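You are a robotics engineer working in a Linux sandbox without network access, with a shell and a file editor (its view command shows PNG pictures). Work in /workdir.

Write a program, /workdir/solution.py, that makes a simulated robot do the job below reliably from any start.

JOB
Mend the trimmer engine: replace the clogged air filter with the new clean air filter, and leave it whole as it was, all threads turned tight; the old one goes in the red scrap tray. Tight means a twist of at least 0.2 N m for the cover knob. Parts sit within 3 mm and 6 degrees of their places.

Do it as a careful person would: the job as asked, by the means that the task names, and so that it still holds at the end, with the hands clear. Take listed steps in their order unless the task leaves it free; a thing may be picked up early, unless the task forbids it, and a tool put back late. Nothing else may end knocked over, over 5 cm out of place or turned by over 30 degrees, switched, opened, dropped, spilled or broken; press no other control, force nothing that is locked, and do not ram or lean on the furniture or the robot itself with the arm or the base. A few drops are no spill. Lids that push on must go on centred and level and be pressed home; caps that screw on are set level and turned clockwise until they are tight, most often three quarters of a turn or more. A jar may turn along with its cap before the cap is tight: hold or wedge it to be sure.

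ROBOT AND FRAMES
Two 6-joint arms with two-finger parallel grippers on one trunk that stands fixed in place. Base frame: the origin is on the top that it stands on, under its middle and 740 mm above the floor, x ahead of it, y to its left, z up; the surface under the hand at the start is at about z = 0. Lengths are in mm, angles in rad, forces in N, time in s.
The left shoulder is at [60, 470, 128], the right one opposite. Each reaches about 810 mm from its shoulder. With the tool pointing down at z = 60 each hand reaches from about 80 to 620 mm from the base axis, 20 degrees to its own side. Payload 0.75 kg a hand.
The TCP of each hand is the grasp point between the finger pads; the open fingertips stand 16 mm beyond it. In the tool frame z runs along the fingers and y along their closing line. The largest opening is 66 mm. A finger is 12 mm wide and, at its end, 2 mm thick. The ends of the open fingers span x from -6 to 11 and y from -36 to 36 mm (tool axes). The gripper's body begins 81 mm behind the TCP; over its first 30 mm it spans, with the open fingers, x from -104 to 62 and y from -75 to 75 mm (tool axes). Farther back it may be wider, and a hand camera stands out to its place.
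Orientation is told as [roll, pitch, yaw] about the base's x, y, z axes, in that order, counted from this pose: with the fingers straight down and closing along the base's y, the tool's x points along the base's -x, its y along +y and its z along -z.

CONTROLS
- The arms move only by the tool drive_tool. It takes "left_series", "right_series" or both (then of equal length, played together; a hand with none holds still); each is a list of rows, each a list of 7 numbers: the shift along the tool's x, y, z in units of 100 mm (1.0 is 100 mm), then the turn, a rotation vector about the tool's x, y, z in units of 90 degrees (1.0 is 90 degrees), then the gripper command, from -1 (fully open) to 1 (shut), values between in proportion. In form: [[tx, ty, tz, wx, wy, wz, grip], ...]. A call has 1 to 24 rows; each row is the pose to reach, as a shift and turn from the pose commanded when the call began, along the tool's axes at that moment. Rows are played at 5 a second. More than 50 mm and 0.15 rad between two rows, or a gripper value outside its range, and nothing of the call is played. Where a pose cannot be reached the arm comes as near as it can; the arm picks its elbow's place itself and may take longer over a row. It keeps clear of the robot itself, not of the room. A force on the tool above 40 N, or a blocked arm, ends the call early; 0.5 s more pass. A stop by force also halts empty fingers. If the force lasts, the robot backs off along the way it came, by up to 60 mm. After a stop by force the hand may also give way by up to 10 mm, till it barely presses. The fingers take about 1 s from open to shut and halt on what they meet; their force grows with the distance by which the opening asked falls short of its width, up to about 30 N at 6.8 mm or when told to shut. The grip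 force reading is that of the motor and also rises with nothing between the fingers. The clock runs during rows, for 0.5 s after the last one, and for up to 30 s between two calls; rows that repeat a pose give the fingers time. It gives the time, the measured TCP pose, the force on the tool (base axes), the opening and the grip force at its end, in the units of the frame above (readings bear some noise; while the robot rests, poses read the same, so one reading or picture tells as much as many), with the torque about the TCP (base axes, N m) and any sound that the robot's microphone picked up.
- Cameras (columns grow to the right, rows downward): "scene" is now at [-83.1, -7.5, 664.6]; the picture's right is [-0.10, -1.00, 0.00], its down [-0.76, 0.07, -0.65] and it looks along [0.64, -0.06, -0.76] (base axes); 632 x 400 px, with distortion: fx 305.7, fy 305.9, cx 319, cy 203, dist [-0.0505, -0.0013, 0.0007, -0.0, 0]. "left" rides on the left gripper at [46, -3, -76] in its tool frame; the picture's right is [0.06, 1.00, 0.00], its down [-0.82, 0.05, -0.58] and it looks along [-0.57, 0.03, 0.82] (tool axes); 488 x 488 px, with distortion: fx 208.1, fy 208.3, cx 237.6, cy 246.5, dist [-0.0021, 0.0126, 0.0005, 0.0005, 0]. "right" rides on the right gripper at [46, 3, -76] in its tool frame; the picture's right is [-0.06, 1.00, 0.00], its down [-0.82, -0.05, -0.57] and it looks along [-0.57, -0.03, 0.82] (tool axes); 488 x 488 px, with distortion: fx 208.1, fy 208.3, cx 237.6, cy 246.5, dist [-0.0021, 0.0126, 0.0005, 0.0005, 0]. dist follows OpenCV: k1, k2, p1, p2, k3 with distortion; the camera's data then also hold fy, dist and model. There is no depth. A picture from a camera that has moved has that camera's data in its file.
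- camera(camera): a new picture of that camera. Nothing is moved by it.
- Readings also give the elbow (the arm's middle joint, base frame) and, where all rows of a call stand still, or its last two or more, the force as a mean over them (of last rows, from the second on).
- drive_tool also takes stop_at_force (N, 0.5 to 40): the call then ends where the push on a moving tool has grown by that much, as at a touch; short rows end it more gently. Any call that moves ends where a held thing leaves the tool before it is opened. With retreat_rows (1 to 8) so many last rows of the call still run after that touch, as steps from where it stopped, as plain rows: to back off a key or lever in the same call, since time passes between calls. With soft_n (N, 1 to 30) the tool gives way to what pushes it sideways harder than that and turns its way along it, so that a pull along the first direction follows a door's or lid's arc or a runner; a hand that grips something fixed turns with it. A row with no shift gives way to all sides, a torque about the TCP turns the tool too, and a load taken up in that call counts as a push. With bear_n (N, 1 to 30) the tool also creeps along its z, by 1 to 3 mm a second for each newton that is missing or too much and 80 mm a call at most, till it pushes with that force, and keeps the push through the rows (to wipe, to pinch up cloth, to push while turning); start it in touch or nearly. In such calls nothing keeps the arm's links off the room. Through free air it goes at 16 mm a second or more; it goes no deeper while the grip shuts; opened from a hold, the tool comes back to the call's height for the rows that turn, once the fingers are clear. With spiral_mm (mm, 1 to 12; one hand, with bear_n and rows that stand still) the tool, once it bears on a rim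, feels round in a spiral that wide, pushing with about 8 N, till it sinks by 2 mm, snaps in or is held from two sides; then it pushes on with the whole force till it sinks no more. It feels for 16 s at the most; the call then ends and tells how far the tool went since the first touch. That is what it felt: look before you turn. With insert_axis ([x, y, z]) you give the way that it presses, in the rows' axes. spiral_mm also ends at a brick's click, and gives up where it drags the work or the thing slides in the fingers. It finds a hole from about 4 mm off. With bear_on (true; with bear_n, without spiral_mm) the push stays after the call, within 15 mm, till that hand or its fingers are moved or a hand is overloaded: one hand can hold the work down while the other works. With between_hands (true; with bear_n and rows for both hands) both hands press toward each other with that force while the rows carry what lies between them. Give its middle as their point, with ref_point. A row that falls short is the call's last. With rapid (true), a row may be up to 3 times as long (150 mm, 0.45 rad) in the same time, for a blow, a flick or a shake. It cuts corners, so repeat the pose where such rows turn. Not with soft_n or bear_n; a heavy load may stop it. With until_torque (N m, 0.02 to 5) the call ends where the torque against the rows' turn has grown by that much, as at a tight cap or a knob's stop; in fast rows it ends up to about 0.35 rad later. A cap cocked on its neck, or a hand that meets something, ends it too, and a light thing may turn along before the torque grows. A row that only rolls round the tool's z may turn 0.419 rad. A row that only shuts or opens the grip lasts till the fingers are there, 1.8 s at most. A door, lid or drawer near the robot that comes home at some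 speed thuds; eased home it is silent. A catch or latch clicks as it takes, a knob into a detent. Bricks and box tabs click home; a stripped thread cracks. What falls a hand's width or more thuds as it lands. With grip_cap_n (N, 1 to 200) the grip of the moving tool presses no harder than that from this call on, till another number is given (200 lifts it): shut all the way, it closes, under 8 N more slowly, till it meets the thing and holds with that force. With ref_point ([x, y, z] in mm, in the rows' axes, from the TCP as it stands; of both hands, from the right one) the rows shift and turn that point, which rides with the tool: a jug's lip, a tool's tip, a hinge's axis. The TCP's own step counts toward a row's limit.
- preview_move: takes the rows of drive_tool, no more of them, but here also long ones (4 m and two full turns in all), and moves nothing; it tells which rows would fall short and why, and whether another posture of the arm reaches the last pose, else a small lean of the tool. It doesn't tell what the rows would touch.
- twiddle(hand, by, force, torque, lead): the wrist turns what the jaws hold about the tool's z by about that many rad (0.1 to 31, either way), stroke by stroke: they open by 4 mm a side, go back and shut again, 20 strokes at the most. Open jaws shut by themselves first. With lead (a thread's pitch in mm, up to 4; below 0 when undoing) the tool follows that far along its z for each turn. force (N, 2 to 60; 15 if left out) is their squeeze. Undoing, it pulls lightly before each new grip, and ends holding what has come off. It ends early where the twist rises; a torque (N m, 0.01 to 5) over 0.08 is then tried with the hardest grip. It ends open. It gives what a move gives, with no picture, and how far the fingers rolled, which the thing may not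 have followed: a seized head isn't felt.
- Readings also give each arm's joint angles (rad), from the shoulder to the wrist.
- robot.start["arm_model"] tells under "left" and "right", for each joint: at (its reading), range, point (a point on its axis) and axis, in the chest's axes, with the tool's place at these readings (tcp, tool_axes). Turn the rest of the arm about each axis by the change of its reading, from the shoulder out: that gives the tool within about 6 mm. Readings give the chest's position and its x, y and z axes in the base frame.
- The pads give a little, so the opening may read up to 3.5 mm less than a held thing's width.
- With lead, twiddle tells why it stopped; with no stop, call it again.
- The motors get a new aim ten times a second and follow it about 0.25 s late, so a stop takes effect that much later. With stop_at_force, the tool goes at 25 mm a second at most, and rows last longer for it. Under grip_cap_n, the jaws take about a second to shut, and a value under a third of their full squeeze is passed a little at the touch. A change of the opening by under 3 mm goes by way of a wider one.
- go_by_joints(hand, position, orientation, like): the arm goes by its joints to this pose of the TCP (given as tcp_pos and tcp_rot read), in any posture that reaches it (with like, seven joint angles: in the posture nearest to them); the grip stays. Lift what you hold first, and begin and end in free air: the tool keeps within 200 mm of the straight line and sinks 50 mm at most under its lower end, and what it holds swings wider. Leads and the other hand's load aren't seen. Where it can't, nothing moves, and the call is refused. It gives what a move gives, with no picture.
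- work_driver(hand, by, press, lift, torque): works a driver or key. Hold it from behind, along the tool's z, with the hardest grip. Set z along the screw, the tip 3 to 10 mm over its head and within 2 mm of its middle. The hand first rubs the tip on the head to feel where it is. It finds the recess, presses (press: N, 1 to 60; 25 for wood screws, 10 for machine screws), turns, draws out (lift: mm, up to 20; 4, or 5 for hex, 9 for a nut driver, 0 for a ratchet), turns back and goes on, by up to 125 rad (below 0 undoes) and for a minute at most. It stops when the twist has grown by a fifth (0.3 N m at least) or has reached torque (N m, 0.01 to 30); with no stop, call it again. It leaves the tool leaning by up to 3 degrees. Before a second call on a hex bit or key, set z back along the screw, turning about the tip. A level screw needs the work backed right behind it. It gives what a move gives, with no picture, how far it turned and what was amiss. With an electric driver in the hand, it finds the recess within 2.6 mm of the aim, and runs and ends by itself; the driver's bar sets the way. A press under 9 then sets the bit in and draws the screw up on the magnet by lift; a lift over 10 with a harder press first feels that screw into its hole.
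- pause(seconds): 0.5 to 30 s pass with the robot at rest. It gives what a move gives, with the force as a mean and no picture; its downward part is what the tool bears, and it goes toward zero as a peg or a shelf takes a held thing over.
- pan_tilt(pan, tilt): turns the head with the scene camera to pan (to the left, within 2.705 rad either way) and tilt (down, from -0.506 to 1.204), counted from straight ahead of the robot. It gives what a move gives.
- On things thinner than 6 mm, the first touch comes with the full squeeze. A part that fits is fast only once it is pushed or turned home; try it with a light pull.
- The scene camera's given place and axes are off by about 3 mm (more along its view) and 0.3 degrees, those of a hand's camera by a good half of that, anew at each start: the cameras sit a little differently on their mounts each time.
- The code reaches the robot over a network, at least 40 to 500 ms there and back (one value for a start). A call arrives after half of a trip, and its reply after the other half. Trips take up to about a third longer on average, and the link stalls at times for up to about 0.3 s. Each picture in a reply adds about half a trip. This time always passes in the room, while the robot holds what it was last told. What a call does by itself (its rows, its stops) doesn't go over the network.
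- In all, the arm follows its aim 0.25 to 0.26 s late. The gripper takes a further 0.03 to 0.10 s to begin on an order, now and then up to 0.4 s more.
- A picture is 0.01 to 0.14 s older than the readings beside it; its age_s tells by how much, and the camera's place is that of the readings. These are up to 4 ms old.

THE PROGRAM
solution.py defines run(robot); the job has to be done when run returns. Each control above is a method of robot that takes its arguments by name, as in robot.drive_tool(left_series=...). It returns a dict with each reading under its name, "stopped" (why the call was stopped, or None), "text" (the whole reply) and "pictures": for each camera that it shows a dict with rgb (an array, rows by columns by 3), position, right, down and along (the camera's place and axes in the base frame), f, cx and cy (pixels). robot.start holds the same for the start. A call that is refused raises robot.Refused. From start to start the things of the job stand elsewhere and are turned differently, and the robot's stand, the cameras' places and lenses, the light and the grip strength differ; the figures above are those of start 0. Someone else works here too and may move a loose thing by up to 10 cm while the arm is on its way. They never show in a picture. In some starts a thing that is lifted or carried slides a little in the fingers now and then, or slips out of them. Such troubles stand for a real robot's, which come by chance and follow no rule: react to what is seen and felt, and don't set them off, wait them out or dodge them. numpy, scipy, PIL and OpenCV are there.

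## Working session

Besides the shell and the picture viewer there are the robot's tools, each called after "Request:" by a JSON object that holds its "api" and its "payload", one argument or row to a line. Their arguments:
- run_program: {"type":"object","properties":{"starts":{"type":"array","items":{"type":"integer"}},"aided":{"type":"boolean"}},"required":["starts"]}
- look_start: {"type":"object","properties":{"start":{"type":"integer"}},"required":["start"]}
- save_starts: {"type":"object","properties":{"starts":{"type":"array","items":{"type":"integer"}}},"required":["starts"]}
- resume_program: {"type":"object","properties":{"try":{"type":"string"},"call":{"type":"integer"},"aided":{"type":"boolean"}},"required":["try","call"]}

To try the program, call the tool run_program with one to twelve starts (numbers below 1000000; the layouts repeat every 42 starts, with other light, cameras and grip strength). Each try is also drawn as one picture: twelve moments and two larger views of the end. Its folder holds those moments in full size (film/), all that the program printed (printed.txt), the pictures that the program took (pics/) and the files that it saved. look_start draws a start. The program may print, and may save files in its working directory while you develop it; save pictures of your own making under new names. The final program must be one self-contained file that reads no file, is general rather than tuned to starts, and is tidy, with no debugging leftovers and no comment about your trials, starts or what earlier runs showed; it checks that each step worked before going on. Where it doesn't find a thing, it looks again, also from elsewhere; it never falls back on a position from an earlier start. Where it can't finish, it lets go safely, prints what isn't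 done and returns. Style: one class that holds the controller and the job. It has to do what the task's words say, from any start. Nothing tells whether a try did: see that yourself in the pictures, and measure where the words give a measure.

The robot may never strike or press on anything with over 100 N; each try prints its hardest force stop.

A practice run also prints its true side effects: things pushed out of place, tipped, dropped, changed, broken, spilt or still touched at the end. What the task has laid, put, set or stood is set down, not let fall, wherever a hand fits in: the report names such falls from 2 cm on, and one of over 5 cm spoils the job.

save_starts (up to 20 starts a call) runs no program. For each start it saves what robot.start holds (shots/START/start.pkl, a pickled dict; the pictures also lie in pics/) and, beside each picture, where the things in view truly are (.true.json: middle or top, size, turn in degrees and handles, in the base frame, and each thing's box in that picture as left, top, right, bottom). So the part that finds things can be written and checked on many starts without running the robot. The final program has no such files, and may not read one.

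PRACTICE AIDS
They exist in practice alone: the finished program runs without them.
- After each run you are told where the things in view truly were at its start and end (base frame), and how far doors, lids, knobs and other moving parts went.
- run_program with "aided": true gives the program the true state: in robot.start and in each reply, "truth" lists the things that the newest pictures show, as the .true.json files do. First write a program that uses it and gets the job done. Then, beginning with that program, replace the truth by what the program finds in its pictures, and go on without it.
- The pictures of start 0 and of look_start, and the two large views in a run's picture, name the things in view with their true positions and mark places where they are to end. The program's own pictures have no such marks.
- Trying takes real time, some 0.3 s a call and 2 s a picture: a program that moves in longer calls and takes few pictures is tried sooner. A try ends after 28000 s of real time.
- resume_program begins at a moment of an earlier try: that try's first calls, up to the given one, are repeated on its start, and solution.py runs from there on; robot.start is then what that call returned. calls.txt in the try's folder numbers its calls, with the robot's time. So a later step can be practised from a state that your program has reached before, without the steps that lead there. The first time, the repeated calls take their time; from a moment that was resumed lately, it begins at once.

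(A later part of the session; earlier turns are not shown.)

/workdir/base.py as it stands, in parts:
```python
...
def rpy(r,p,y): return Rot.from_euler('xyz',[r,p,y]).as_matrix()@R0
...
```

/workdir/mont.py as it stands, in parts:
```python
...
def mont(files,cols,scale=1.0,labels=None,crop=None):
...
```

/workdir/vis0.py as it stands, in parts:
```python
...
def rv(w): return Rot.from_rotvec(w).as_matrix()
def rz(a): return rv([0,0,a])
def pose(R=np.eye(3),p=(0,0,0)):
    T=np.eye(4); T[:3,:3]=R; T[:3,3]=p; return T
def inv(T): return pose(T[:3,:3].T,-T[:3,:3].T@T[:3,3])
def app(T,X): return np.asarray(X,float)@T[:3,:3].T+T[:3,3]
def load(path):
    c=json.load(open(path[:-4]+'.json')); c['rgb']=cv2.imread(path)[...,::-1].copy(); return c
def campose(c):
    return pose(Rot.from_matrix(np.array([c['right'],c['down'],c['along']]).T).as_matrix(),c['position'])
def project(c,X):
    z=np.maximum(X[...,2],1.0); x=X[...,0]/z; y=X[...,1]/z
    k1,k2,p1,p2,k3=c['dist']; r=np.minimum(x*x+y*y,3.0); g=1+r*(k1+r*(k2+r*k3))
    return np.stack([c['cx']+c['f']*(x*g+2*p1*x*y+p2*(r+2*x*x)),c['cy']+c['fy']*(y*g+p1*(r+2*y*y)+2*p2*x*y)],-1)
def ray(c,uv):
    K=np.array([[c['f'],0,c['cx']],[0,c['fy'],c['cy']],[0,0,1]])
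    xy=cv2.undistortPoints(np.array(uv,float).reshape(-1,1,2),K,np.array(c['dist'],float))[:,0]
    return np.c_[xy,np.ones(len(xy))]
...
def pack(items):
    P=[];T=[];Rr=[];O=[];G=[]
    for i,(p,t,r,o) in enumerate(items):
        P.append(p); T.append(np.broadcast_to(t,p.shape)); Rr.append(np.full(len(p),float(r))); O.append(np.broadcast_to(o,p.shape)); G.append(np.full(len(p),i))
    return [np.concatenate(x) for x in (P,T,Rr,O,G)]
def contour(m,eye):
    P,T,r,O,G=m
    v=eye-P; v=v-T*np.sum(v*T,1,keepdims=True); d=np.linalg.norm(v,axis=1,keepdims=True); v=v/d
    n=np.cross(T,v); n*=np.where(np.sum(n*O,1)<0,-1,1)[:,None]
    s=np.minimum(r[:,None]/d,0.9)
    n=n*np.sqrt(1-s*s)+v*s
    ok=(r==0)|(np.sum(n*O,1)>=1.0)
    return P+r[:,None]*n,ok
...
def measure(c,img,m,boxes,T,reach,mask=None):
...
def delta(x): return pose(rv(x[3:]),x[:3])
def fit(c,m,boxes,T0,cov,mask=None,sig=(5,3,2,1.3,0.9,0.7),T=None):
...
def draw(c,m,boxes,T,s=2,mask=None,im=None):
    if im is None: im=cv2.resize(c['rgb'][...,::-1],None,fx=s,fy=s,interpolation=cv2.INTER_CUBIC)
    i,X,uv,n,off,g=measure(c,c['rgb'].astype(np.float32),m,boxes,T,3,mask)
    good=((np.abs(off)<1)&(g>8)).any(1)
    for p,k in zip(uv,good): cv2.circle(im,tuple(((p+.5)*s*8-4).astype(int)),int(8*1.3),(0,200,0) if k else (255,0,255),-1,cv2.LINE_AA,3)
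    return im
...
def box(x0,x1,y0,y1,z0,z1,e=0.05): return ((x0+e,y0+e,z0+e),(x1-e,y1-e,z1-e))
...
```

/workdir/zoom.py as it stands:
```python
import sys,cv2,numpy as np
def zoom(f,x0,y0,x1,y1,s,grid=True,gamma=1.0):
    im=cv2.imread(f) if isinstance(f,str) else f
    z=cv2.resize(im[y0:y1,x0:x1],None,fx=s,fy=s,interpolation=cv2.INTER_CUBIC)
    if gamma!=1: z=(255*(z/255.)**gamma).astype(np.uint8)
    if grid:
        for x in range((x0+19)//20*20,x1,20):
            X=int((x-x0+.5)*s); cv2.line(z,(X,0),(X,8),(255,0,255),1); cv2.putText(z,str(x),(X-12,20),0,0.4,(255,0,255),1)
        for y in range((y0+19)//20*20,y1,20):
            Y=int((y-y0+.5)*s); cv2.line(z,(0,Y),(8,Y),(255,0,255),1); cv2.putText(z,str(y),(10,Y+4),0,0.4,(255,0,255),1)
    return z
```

View /workdir/v/a.png

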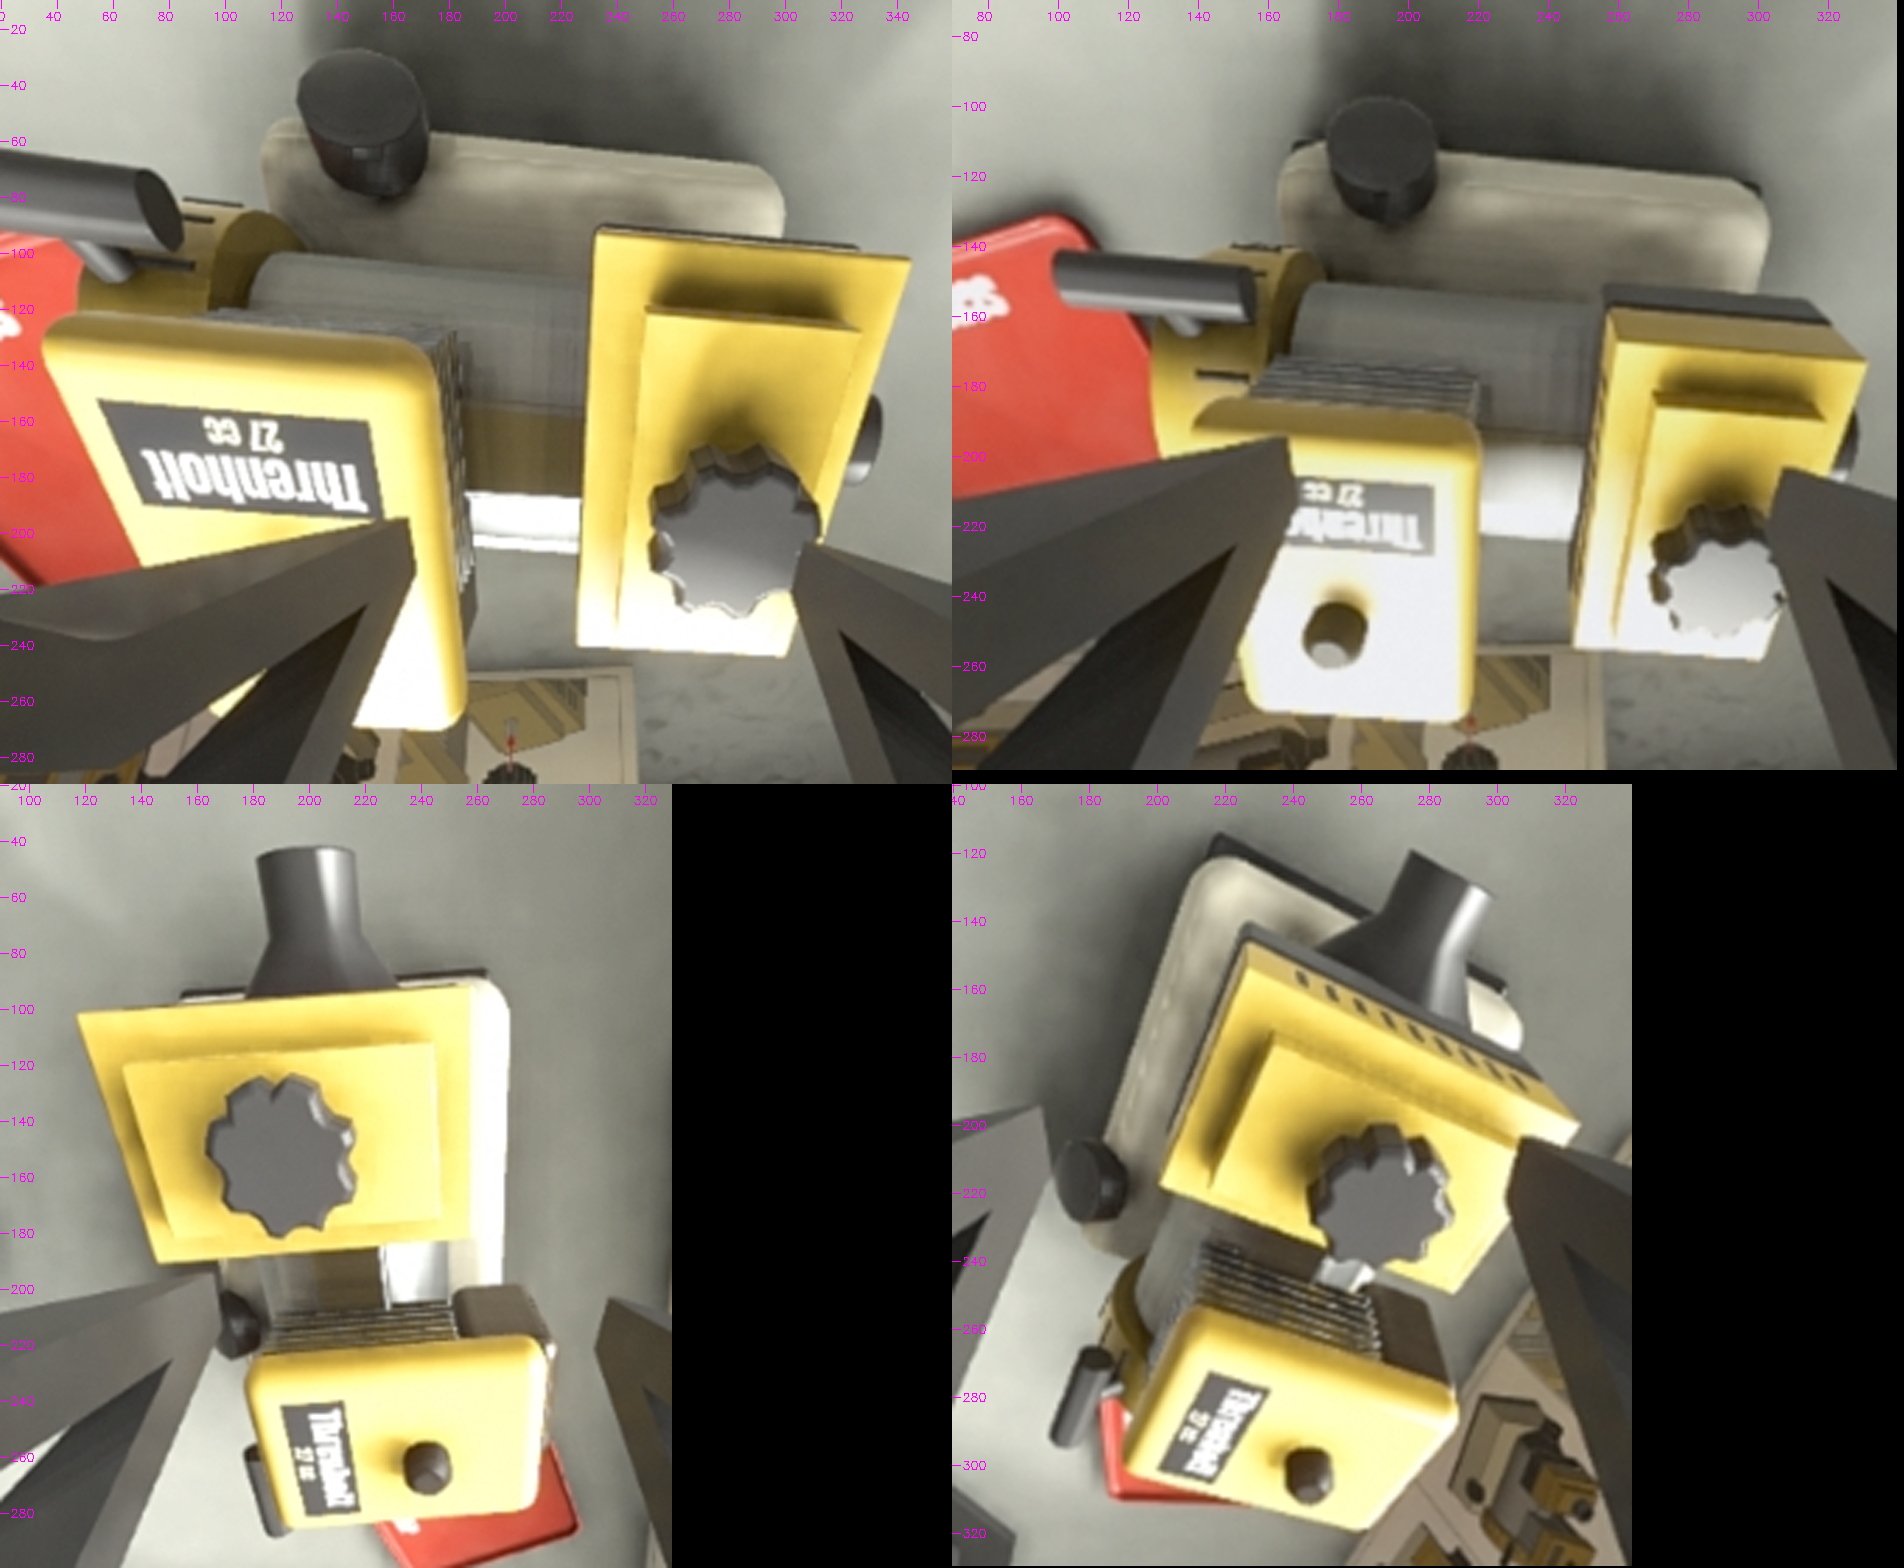

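```bash
cd /workdir; cat > t2.py <<'E'
from vis0 import *
poses=pickle.load(open('poses0.pkl','rb')); P='runs/011_start6/pics/%s_left.png'
Z={'014':(20,10,2.8,0,0),'010':(70,70,3.5,952,0),'036':(90,20,2.8,0,784),'019':(140,100,3.4,952,784)}
def rays(n,p):
    x0,y0,s,ox,oy=Z[n]; uv=[x0+(p[0]-ox)/s-.5,y0+(p[1]-oy)/s-.5]; c=load(P%n); C=inv(poses[P%n])
    d=C[:3,:3]@ray(c,[uv])[0]; return C[:3,3],d/np.linalg.norm(d)
def tri(name,o):
    A=0;b=0;L=[]
    for n,p in o.items():
        e,d=rays(n,p); M=np.eye(3)-np.outer(d,d); A=A+M; b=b+M@e; L.append((M,e))
    X=np.linalg.solve(A,b); print(name,X.round(1),[round(np.linalg.norm(M@(X-e)),1) for M,e in L])
def onz(name,n,p,z):
    e,d=rays(n,p); print(name,n,(e+d*(z-e[2])/d[2]).round(1))
tri('lab nX+',{'014':(96,399),'036':(305,1516),'019':(1157,1473)})
tri('lab nX-',{'014':(369,421),'010':(1434,484),'036':(280,1405),'019':(1208,1371)})
tri('lab fX-',{'014':(384,522),'010':(1434,556),'036':(344,1401),'019':(1270,1390)})
tri('lab fX+',{'014':(141,503),'036':(360,1514),'019':(1208,1493)})
tri('cap',{'014':(358,98),'010':(1381,145),'019':(1085,1180)})
tri('handle-',{'014':(159,210),'010':(1249,293),'019':(1098,1357)})
tri('handle+',{'010':(1057,274),'019':(1063,1440)})
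tri('plate--',{'010':(1760,186),'036':(181,992),'019':(1219,832)})
tri('plate-+',{'036':(486,969),'019':(1507,985)})
tri('spark',{'010':(1327,653),'036':(430,1477),'019':(1312,1486)})
tri('shaft',{'036':(305,855),'019':(1453,873)})
tri('knob',{'014':(735,545),'010':(1718,592),'036':(280,1155),'019':(1385,1215)})
onz('plate+-','010',(1294,141),0)
for n,p in (('014',(44,340)),('014',(250,320)),('014',(455,520)),('014',(400,728)),('036',(400,1345)),('036',(400,1521)),('036',(262,1440)),('036',(543,1430)),('010',(1360,715)),('010',(1478,570))): onz('shroud',n,p,174)
for n,p in (('014',(600,148)),('014',(785,215)),('014',(261,160)),('010',(1600,166)),('010',(1769,230)),('010',(1279,190)),('036',(508,1100)),('019',(1148,1010))): onz('tank',n,p,42)
for n,p in (('014',(298,98)),('014',(420,98)),('014',(358,48)),('014',(358,147))): onz('cap',n,p,75)
for n,p in (('014',(450,261)),('010',(1450,289)),('010',(1530,539)),('014',(520,550))): onz('case',n,p,88)
for n,p in (('036',(256,858)),('036',(355,853)),('019',(1411,850)),('019',(1495,896))): onz('shaft',n,p,88)
E
python3 t2.py;  python3 -c "
from zoom import *; from mont import mont
P='runs/010_start0/pics/'
cv2.imwrite('v/a.png',mont([zoom(P+'194_left.png',140,70,340,300,4,gamma=0.6),zoom(P+'184_left.png',140,60,330,250,4.2,gamma=0.6),zoom(P+'204_left.png',130,0,330,170,4,gamma=0.6),zoom(P+'209_left.png',60,0,260,200,4,gamma=0.6)],2))
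"
```

```text
lab nX+ [117.8 -16.2 185.8] [np.float64(1.2), np.float64(0.6), np.float64(1.2)]
lab nX- [ 70.9 -16.5 184.5] [np.float64(0.4), np.float64(0.9), np.float64(0.7), np.float64(0.7)]
lab fX- [ 71.1   3.4 184.8] [np.float64(0.2), np.float64(0.9), np.float64(0.7), np.float64(0.6)]
lab fX+ [118.4   2.7 186.9] [np.float64(1.7), np.float64(1.3), np.float64(2.2)]
cap [ 99.9 -68.7  60.3] [np.float64(0.8), np.float64(0.7), np.float64(1.2)]
handle- [122.1 -42.7 138.9] [np.float64(0.1), np.float64(0.6), np.float64(0.5)]
handle+ [166.8 -43.9 142.6] [np.float64(0.9), np.float64(0.9)]
plate-- [-38.5 -61.9  10.8] [np.float64(0.5), np.float64(0.9), np.float64(0.9)]
plate-+ [-38.6  73.2  15.5] [np.float64(1.1), np.float64(1.1)]
spark [ 97.3  29.  194. ] [np.float64(0.2), np.float64(0.1), np.float64(0.3)]
shaft [-65.    5.8  94.7] [np.float64(1.0), np.float64(1.0)]
knob [-1.00e-01 -0.00e+00  1.95e+02] [np.float64(0.8), np.float64(1.3), np.float64(1.5), np.float64(0.5)]
plate+- 010 [142.8 -61.1   0. ]
shroud 014 [130.2 -23.4 174. ]
shroud 014 [ 92.4 -29.8 174. ]
shroud 014 [ 58.8   7.1 174. ]
shroud 014 [ 80.8  73.8 174. ]
shroud 036 [ 59.2  22.8 174. ]
shroud 036 [135.2  17.1 174. ]
shroud 036 [ 91.4 -27.3 174. ]
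shroud 036 [ 97.   70.4 174. ]
shroud 010 [ 95.4  72.3 174. ]
shroud 010 [ 59.7  13.6 174. ]
tank 014 [ 29.5 -65.4  42. ]
tank 014 [-36.1 -52.7  42. ]
tank 014 [140.2 -53.5  42. ]
tank 010 [ 27.4 -67.4  42. ]
tank 010 [-36.6 -52.7  42. ]
tank 010 [138.8 -50.9  42. ]
tank 036 [ 8.8 80.1 42. ]
tank 019 [ 26.9 -65.2  42. ]
cap 014 [112.2 -66.8  75. ]
cap 014 [ 79.4 -69.7  75. ]
cap 014 [ 94.1 -77.5  75. ]
cap 014 [ 98.2 -58.4  75. ]
case 014 [ 72.4 -34.8  88. ]
case 010 [ 75.  -35.2  88. ]
case 010 [42.4 56.7 88. ]
case 014 [54.  58.4 88. ]
shaft 036 [-67.   -9.4  88. ]
shaft 036 [-66.7  21.2  88. ]
shaft 019 [-63.9  -7.6  88. ]
shaft 019 [-64.3  22.8  88. ]
```

View /workdir/v/a.png

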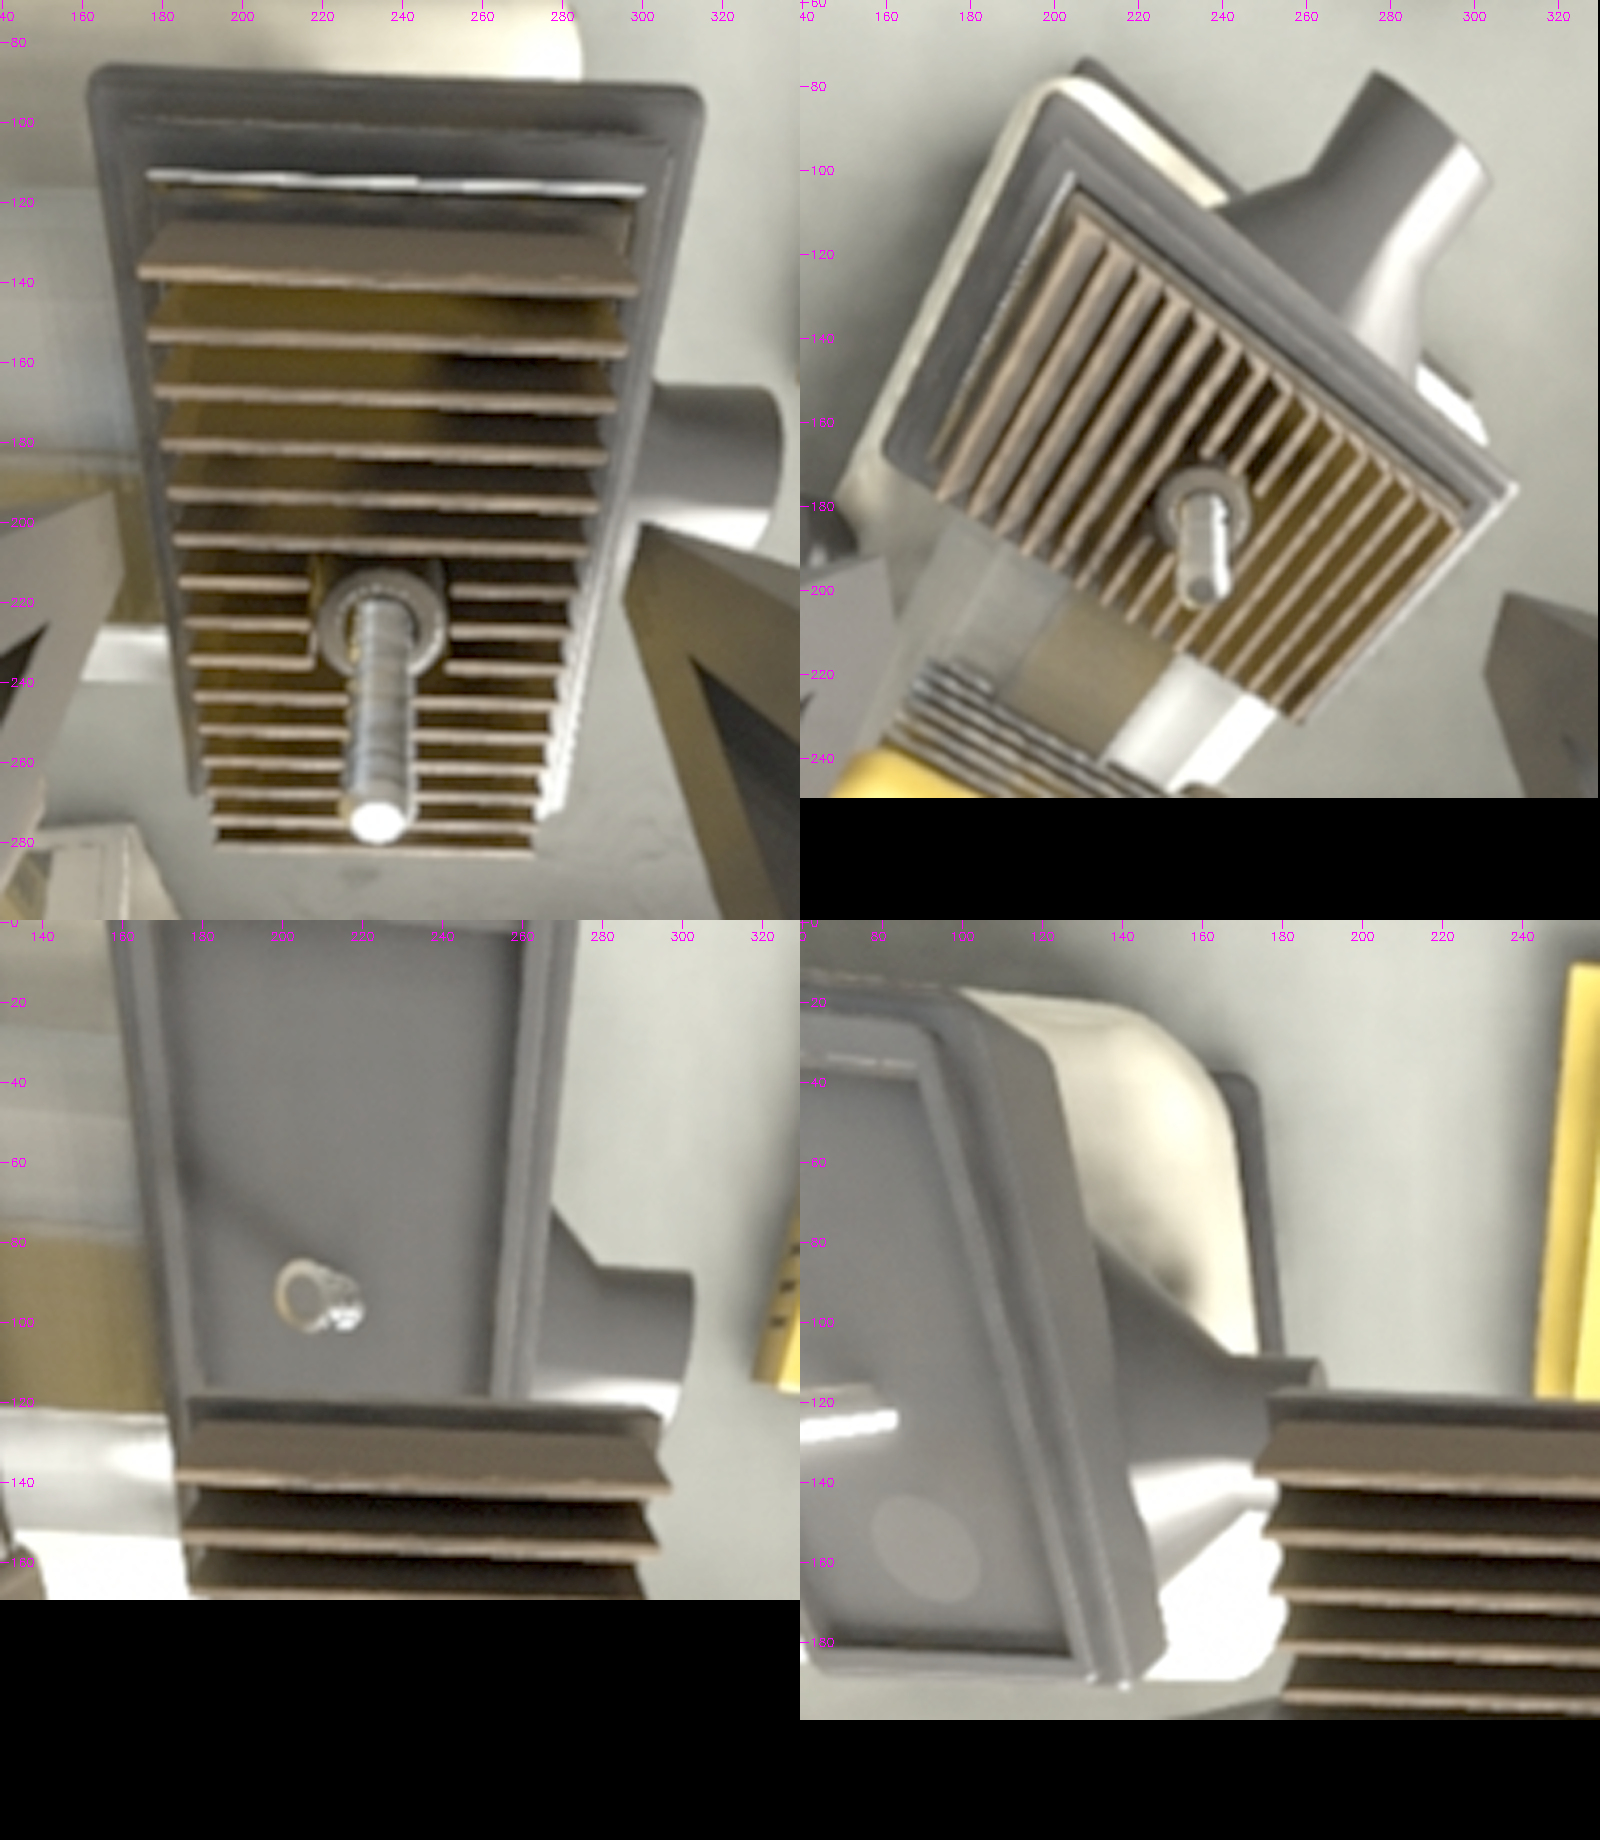

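```bash
cd /workdir; cat > model0.py <<'E'
from vis0 import *
PAR=dict(lx0=71,lx1=118,ly0=-16.5,ly1=3,lz=184.5, sx0=59,sx1=133,sy0=-28,sy1=71,sz=184.2,sr=7,
 cx=100,cy=-69,cz=60,cr=17.5, hx0=122,hx1=168,hy=-43,hz=139,hr=7, px0=-38,px1=140,py0=-62,py1=74,pz=10,
 tx0=-36,tx1=138,ty0=-65,ty1=79,tz=48,tr=14, ky=8,kz=90,kr=42, ax=-64,ar=15,ay=7,az=90,
 ox=30,oy=47,oz=138,orr=1.5,oz0=110,ob=1.5, ct=166,rx=20,ry=36, st=188,sd=3)
def circle(c,r,axis=2,n=28):
    a=np.arange(n)*2*np.pi/n; u=np.eye(3)[(axis+1)%3]; v=np.eye(3)[(axis+2)%3]
    return np.array(c)+r*(np.cos(a)[:,None]*u+np.sin(a)[:,None]*v),-np.sin(a)[:,None]*u+np.cos(a)[:,None]*v,0,(0,0,0)
def ln(a,b,n,r=0,out=(0,0,0)):
    a=np.array(a,float); b=np.array(b,float); t=(b-a)/np.linalg.norm(b-a)
    return a+((np.arange(n)+.5)/n)[:,None]*(b-a),t,r,out
def rrect(x0,x1,y0,y1,z,r,nx,ny,up=1,cut=None):
    k=r if cut is None else cut; z=z-up*r
    return [ln((x0+k,y0+r,z),(x1-k,y0+r,z),nx,r,(0,-1,up)),ln((x0+k,y1-r,z),(x1-k,y1-r,z),nx,r,(0,1,up)),
            ln((x0+r,y0+k,z),(x0+r,y1-k,z),ny,r,(-1,0,up)),ln((x1-r,y0+k,z),(x1-r,y1-k,z),ny,r,(1,0,up))]
def tube(a,b,r,n,side): return [ln(a,b,n,r,np.array(side)*s*9) for s in (1,-1)]
def engine(p,state):
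    globals().update(p); it=[]; bx=[]
    it+=rrect(lx0,lx1,ly0,ly1,lz,0,12,6,cut=1)
    it+=rrect(sx0,sx1,sy0,sy1,sz,sr,14,18); bx+=[box(sx0+3,sx1-3,sy0+3,sy1-3,110,sz-3),box(sx0+5,sx1,sy0-2,sy1+6,110,165)]
    it+=[circle((cx,cy,cz),cr)]; bx+=[box(cx-cr*.8,cx+cr*.8,cy-cr*.8,cy+cr*.8,30,cz-.5)]
    it+=tube((hx0+3,hy,hz),(hx1-3,hy,hz),hr,8,(0,1,0))
    it+=rrect(px0,px1,py0,py1,pz,0,24,20,cut=3)
    it+=rrect(tx0,tx1,ty0,ty1,tz,tr,26,20)
    it+=[ln((x,ty0+tr,pz+tr),(x,ty1-tr,pz+tr),20,tr,(s,0,-1)) for x,s in ((tx0+tr,-1),(tx1-tr,1))]
    it+=[ln((tx0+tr,y,pz+tr),(tx1-tr,y,pz+tr),26,tr,(0,s,-1)) for y,s in ((ty0+tr,-1),(ty1-tr,1))]
    bx+=[box(tx0+1,tx1-1,ty0+1,ty1-1,pz+tr,tz-tr),box(tx0+5,tx1-5,ty0+5,ty1-5,pz,tz-5)]
    it+=tube((20,ky,kz),(115,ky,kz),kr,18,(0,1,0)); bx+=[box(-25,160,ky-kr*.7,ky+kr*.7,kz-kr*.7,kz+kr*.7),box(-25,160,ky-kr*.95,ky+kr*.95,kz-kr*.25,kz+kr*.25),box(125,160,ky-52,ky+52,kz-25,kz+25)]
    it+=tube((ax+1,ay,az),(ax+16,ay,az),ar,4,(0,1,0))+[circle((ax,ay,az),ar,0,20)]; bx+=[box(ax+.5,-20,ay-ar*.7,ay+ar*.7,az-ar*.7,az+ar*.7),box(-40,-20,ay-22,ay+22,az-20,az+20)]
    it+=rrect(-ox,ox,-oy,oy,oz0,ob,12,18,-1,cut=4); bx+=[box(-ox+.7,ox-.7,-oy+.7,oy-.7,oz0+.7,oz-.7)]
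    if state in('knob','cover'):
        it+=rrect(-30,30,-47,47,ct,0,14,22,cut=1)+rrect(-30,30,-47,47,138,0,14,22,cut=1)+[ln((x,y,139),(x,y,165),5) for x in(-30,30) for y in(-47,47)]+rrect(-rx,rx,-ry,ry,176,0,10,17,cut=1)
        bx+=[box(-30,30,-47,47,138,ct),box(-rx,rx,-ry,ry,160,176)]
        if state=='knob': bx+=[box(-15,15,-15,15,176,196)]
    else:
        it+=rrect(-ox,ox,-oy,oy,oz,orr,12,20,cut=4)
        if state=='filter': bx+=[box(-23,23,-38,38,138,160.5)]
    if state in ('filter','bare'):
        it+=[ln((0,0,162),(0,0,186),6,sd,(9*s,9*s,0)) for s in(1,-1)]
    return pack(it),bx
MOUNT={}
def mount(side):
    s=1 if side=='left' else -1
    return pose(Rot.from_matrix(np.array([[0.0605*s,0.998,0],[-.8165,.0495*s,-.575],[-.574,.0348*s,.818]]).T).as_matrix(),(46,-3*s,-76))
def finger_mask(c,side,width,held=None):
    m=np.zeros(c['rgb'].shape[:2],np.uint8); Ti=inv(mount(side))
    for s in (1,-1):
        a,b,d=project(c,app(Ti,[(12,s*(width/2-2.5),19),(-6,s*(width/2-3.5),19),(12,s*(width/2+20),19)]))
        h=(d-a)/np.linalg.norm(d-a); v=np.array([-h[1],h[0]])*s
        cv2.fillPoly(m,[np.int32([a,b,b+300*v+60*h,b+300*v+400*h,a+400*h+55*v])],1)
    if held is not None:
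        lo,hi=held; X=[(x,y,z) for x in(lo[0],hi[0]) for y in(lo[1],hi[1]) for z in(lo[2],hi[2])]
        cv2.fillConvexPoly(m,cv2.convexHull(np.int32(project(c,app(Ti,X)))),1)
    return m
E
cat > data0.py <<'E'
from model0 import *; import glob
from base import rpy
def items(run):
    log=pickle.load(open(f'runs/{run}/log.pkl','rb')); last=None; out=[]
    fs=[f for f in sorted(glob.glob(f'runs/{run}/pics/*.png'))]
    for n,k,o in log:
        if 'time' in o: last=o
        if n=='camera' and k['camera']!='scene' and last is not None:
            c=dict(o['pictures'][k['camera']]); c['side']=k['camera']; c['q']=np.array(last[c['side']+'_joint angles'])[[0,1,3,4,5,6]]; c['w']=last[c['side']+'_width']
            c['tool']=pose(rpy(*last[c['side']+'_tcp_rot']),last[c['side']+'_tcp_pos']); c['F']=last[c['side']+'_wrist_force']; c['M']=last[c['side']+'_moment']
            c['truth']={t['name']:t for t in o.get('truth',[])}; c['run']=run; c['i']=len(out); out.append(c)
    return out
E
cat > ba1.py <<'E'
from data0 import *; from mont import mont
import sys
V=[]
HK=((-22,-22,-6),(22,22,26)); HC=((-52,-35,5),(52,35,50)); HF=((-43,-28,2),(43,28,34))
def add(run,idx,state,held=None):
    I=items(run)
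    for i in idx:
        c=I[i]; c['state']=state; c['mask']=finger_mask(c,c['side'],c['w'],held); V.append(c)
add('011_start6',range(13),'knob'); add('005_start0',[0,1,2,3,8,9,10],'knob'); add('006_start0',[0,1,2,4],'knob',None)
add('007_start0',[0,1,3,4,6],'knob'); add('009_start0',[0,1],'cover',HK); add('009_start0',[7,8,9],'cover'); add('009_start0',[12,13],'filter',HC)
add('010_start0',[0,4,5,6,7,8],'filter'); add('010_start0',[12,13,14,15],'bare',HF)
rng=np.random.default_rng(0)
Z=pose(p=(0,0,150))
def shifted(p,state):
    m,bx=engine(p,state); return [m[0]-[0,0,150]]+m[1:],[(np.array(a)-[0,0,150],np.array(b)-[0,0,150]) for a,b in bx]
for c in V:
    t=c['truth'].get('trimmer engine',dict(centre=[263,16,0],yaw=-101)); E=pose(rz(np.radians(t['yaw'])),[*t['centre'][:2],0])@pose(p=(-53.6,1.9,0)); c['E']=E
    D=pose(rv(np.radians([4.6,-1.8,-3.8] if 'start0' in c['run'] else [-.5,-3,.7]))); C=campose(c); C[:3,:3]=D[:3,:3]@C[:3,:3]; C[:3,3]+=[9,7,-5] if 'start0' in c['run'] else [-9,-9,-4]
    if c['side']=='right': C=campose(c)
    m,bx=shifted(PAR,c['state']); T0=inv(C)@E@Z; best=None
    for k in range(12 if c['side']=='left' else 150):
        r=fit(c,m,bx,T0,np.diag([10,10,10,.05,.05,.05])**2,c['mask'],T=T0@delta(rng.normal(size=6)*[3,3,2,.01,.01,.02]*(k>0)*(1 if c['side']=='left' else 3)))
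        if best is None or r[1]>best[1]: best=r
    c['T']=best[0]; c['s']=best[1]
print([round(c['s'],2) for c in V])
pickle.dump(V,open('V.pkl','wb'))
E
cat > ba2.py <<'E'
from data0 import *; from mont import mont
V=pickle.load(open('V.pkl','rb'))
import os
par=dict(PAR); keys=list(par); Z=pose(p=(0,0,150))
def shifted(p,state):
    m,bx=engine(p,state); return [m[0]-[0,0,150]]+m[1:],[(np.array(a)-[0,0,150],np.array(b)-[0,0,150]) for a,b in bx]
prior=np.array([0.01 if k in('oz',) else 4 for k in keys])
for sg in (3,3,2,2,2,1.3,1.3,1.3,.9,.9,.7,.7,.7):
    S=np.diag(1/prior**2); b=-S@np.array([par[k]-PAR[k] for k in keys]); keep=[]
    Ms={s:[shifted(par,s)]+[shifted({**par,k:par[k]+.1},s) for k in keys] for s in('knob','cover','filter','bare')}
    for c in V:
        m,bx=Ms[c['state']][0]; T=c['T']; eye=inv(T)[:3,3]
        i,X,uv,n,off,g=measure(c,c['rgb'].astype(np.float32),m,bx,T,int(2*sg+2),c['mask'])
        J=np.stack([np.sum((project(c,app(T@delta(e),X))-uv)*n,1)/e.max() for e in np.diag([.1]*3+[1e-3]*3)],1)
        Jp=np.stack([np.sum((project(c,app(T,contour(mm,eye)[0][i]))-uv)*n,1)/.1 for mm,_ in Ms[c['state']][1:]],1)
        w0=g**2/(g**2+12**2); w=w0*np.exp(-off**2/(2*sg*sg)); w/=w.sum(1,keepdims=True)+.15; ws=w.sum(1)[:,None]; r=(w*off).sum(1)
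        A=J.T@(J*ws)+np.diag([.01]*3+[400]*3); Bm=J.T@(Jp*ws); Ai=np.linalg.inv(A)
        S=S+Jp.T@(Jp*ws)-Bm.T@Ai@Bm; b=b+Jp.T@r-Bm.T@Ai@J.T@r; keep.append((Ai,Bm,J.T@r)); c['s']=(w0*np.exp(-off**2/2)).max(1).mean()
    d=np.linalg.solve(S,b)*1.3
    for k,x in zip(keys,d): par[k]+=x
    for c,(Ai,Bm,jr) in zip(V,keep): c['T']=c['T']@delta(Ai@(jr*1.3-Bm@d))
    print(sg,round(np.mean([c['s'] for c in V]),3),end='; ')
sd=np.sqrt(np.diag(np.linalg.inv(S)))
print(); print(' '.join(f'{k}={par[k]:.1f}({s:.1f})' for k,s in zip(keys,sd))); print([round(float(c['s']),2) for c in V])
pickle.dump(par,open('par.pkl','wb')); pickle.dump(V,open('V2.pkl','wb'))
ims=[]
for j in (1,3,6,10,34,36,37,43):
    c=V[j]; im=draw(c,*shifted(par,c['state']),c['T'],2,c['mask']); e=cv2.morphologyEx(cv2.resize(c['mask'],None,fx=2,fy=2),cv2.MORPH_GRADIENT,np.ones((2,2)))>0; im[e]=(255,255,0); ims.append(im[20:640,60:760])
cv2.imwrite('v/a.png',mont(ims,3,0.9))
E
time python3 ba1.py; time python3 ba2.py
```

```text
[np.float64(0.72), np.float64(0.72), np.float64(0.72), np.float64(0.69), np.float64(0.71), np.float64(0.78), np.float64(0.71), np.float64(0.73), np.float64(0.72), np.float64(0.71), np.float64(0.71), np.float64(0.68), np.float64(0.68), np.float64(0.67), np.float64(0.68), np.float64(0.59), np.float64(0.7), np.float64(0.68), np.float64(0.7), np.float64(0.69), np.float64(0.65), np.float64(0.62), np.float64(0.61), np.float64(0.66), np.float64(0.66), np.float64(0.69), np.float64(0.55), np.float64(0.66), np.float64(0.47), np.float64(0.61), np.float64(0.63), np.float64(0.67), np.float64(0.54), np.float64(0.53), np.float64(0.42), np.float64(0.65), np.float64(0.78), np.float64(0.64), np.float64(0.68), np.float64(0.53), np.float64(0.6), np.float64(0.54), np.float64(0.51), np.float64(0.71), np.float64(0.58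), np.float64(0.61)]
3 0.646; 3 0.63; 2 0.639; 2 0.69; 2 0.702; 1.3 0.706; 1.3 0.728; 1.3 0.739; 0.9 0.741; 0.9 0.752; 0.7 0.759; 0.7 0.763; 0.7 0.765; 
lx0=70.7(0.1) lx1=118.3(0.2) ly0=-16.5(0.1) ly1=3.4(0.1) lz=184.0(0.2) sx0=57.0(2.2) sx1=133.6(2.2) sy0=-28.6(0.4) sy1=68.6(0.7) sz=181.2(1.7) sr=6.1(3.3) cx=101.1(0.3) cy=-65.0(0.2) cz=57.2(0.6) cr=18.6(0.1) hx0=122.0(4.0) hx1=168.0(4.0) hy=-42.2(0.1) hz=136.0(0.5) hr=6.8(0.1) px0=-37.1(0.2) px1=144.0(1.0) py0=-64.3(0.3) py1=74.4(1.2) pz=4.1(1.5) tx0=-35.8(0.2) tx1=138.0(4.0) ty0=-66.4(0.2) ty1=79.8(0.3) tz=59.6(1.5) tr=25.9(1.6) ky=5.6(0.1) kz=92.7(0.4) kr=39.7(0.1) ax=-64.6(0.1) ar=13.6(0.1) ay=4.9(0.1) az=92.6(0.3) ox=30.6(0.1) oy=48.1(0.1) oz=138.0(0.0) orr=1.1(0.6) oz0=111.4(2.5) ob=3.0(2.9) ct=164.9(0.1) rx=20.1(0.0) ry=36.4(0.0) st=188.0(4.0) sd=3.0(0.1)
[0.82, 0.82, 0.83, 0.82, 0.83, 0.85, 0.83, 0.86, 0.86, 0.84, 0.85, 0.86, 0.86, 0.81, 0.79, 0.75, 0.79, 0.78, 0.85, 0.74, 0.82, 0.77, 0.76, 0.69, 0.72, 0.79, 0.75, 0.73, 0.6, 0.8, 0.84, 0.84, 0.77, 0.71, 0.48, 0.73, 0.79, 0.78, 0.74, 0.76, 0.75, 0.58, 0.53, 0.76, 0.53, 0.7]
real	0m15.753s
user	0m15.313s
sys	0m0.133s

real	0m11.712s
user	0m11.382s
sys	0m0.188s
```

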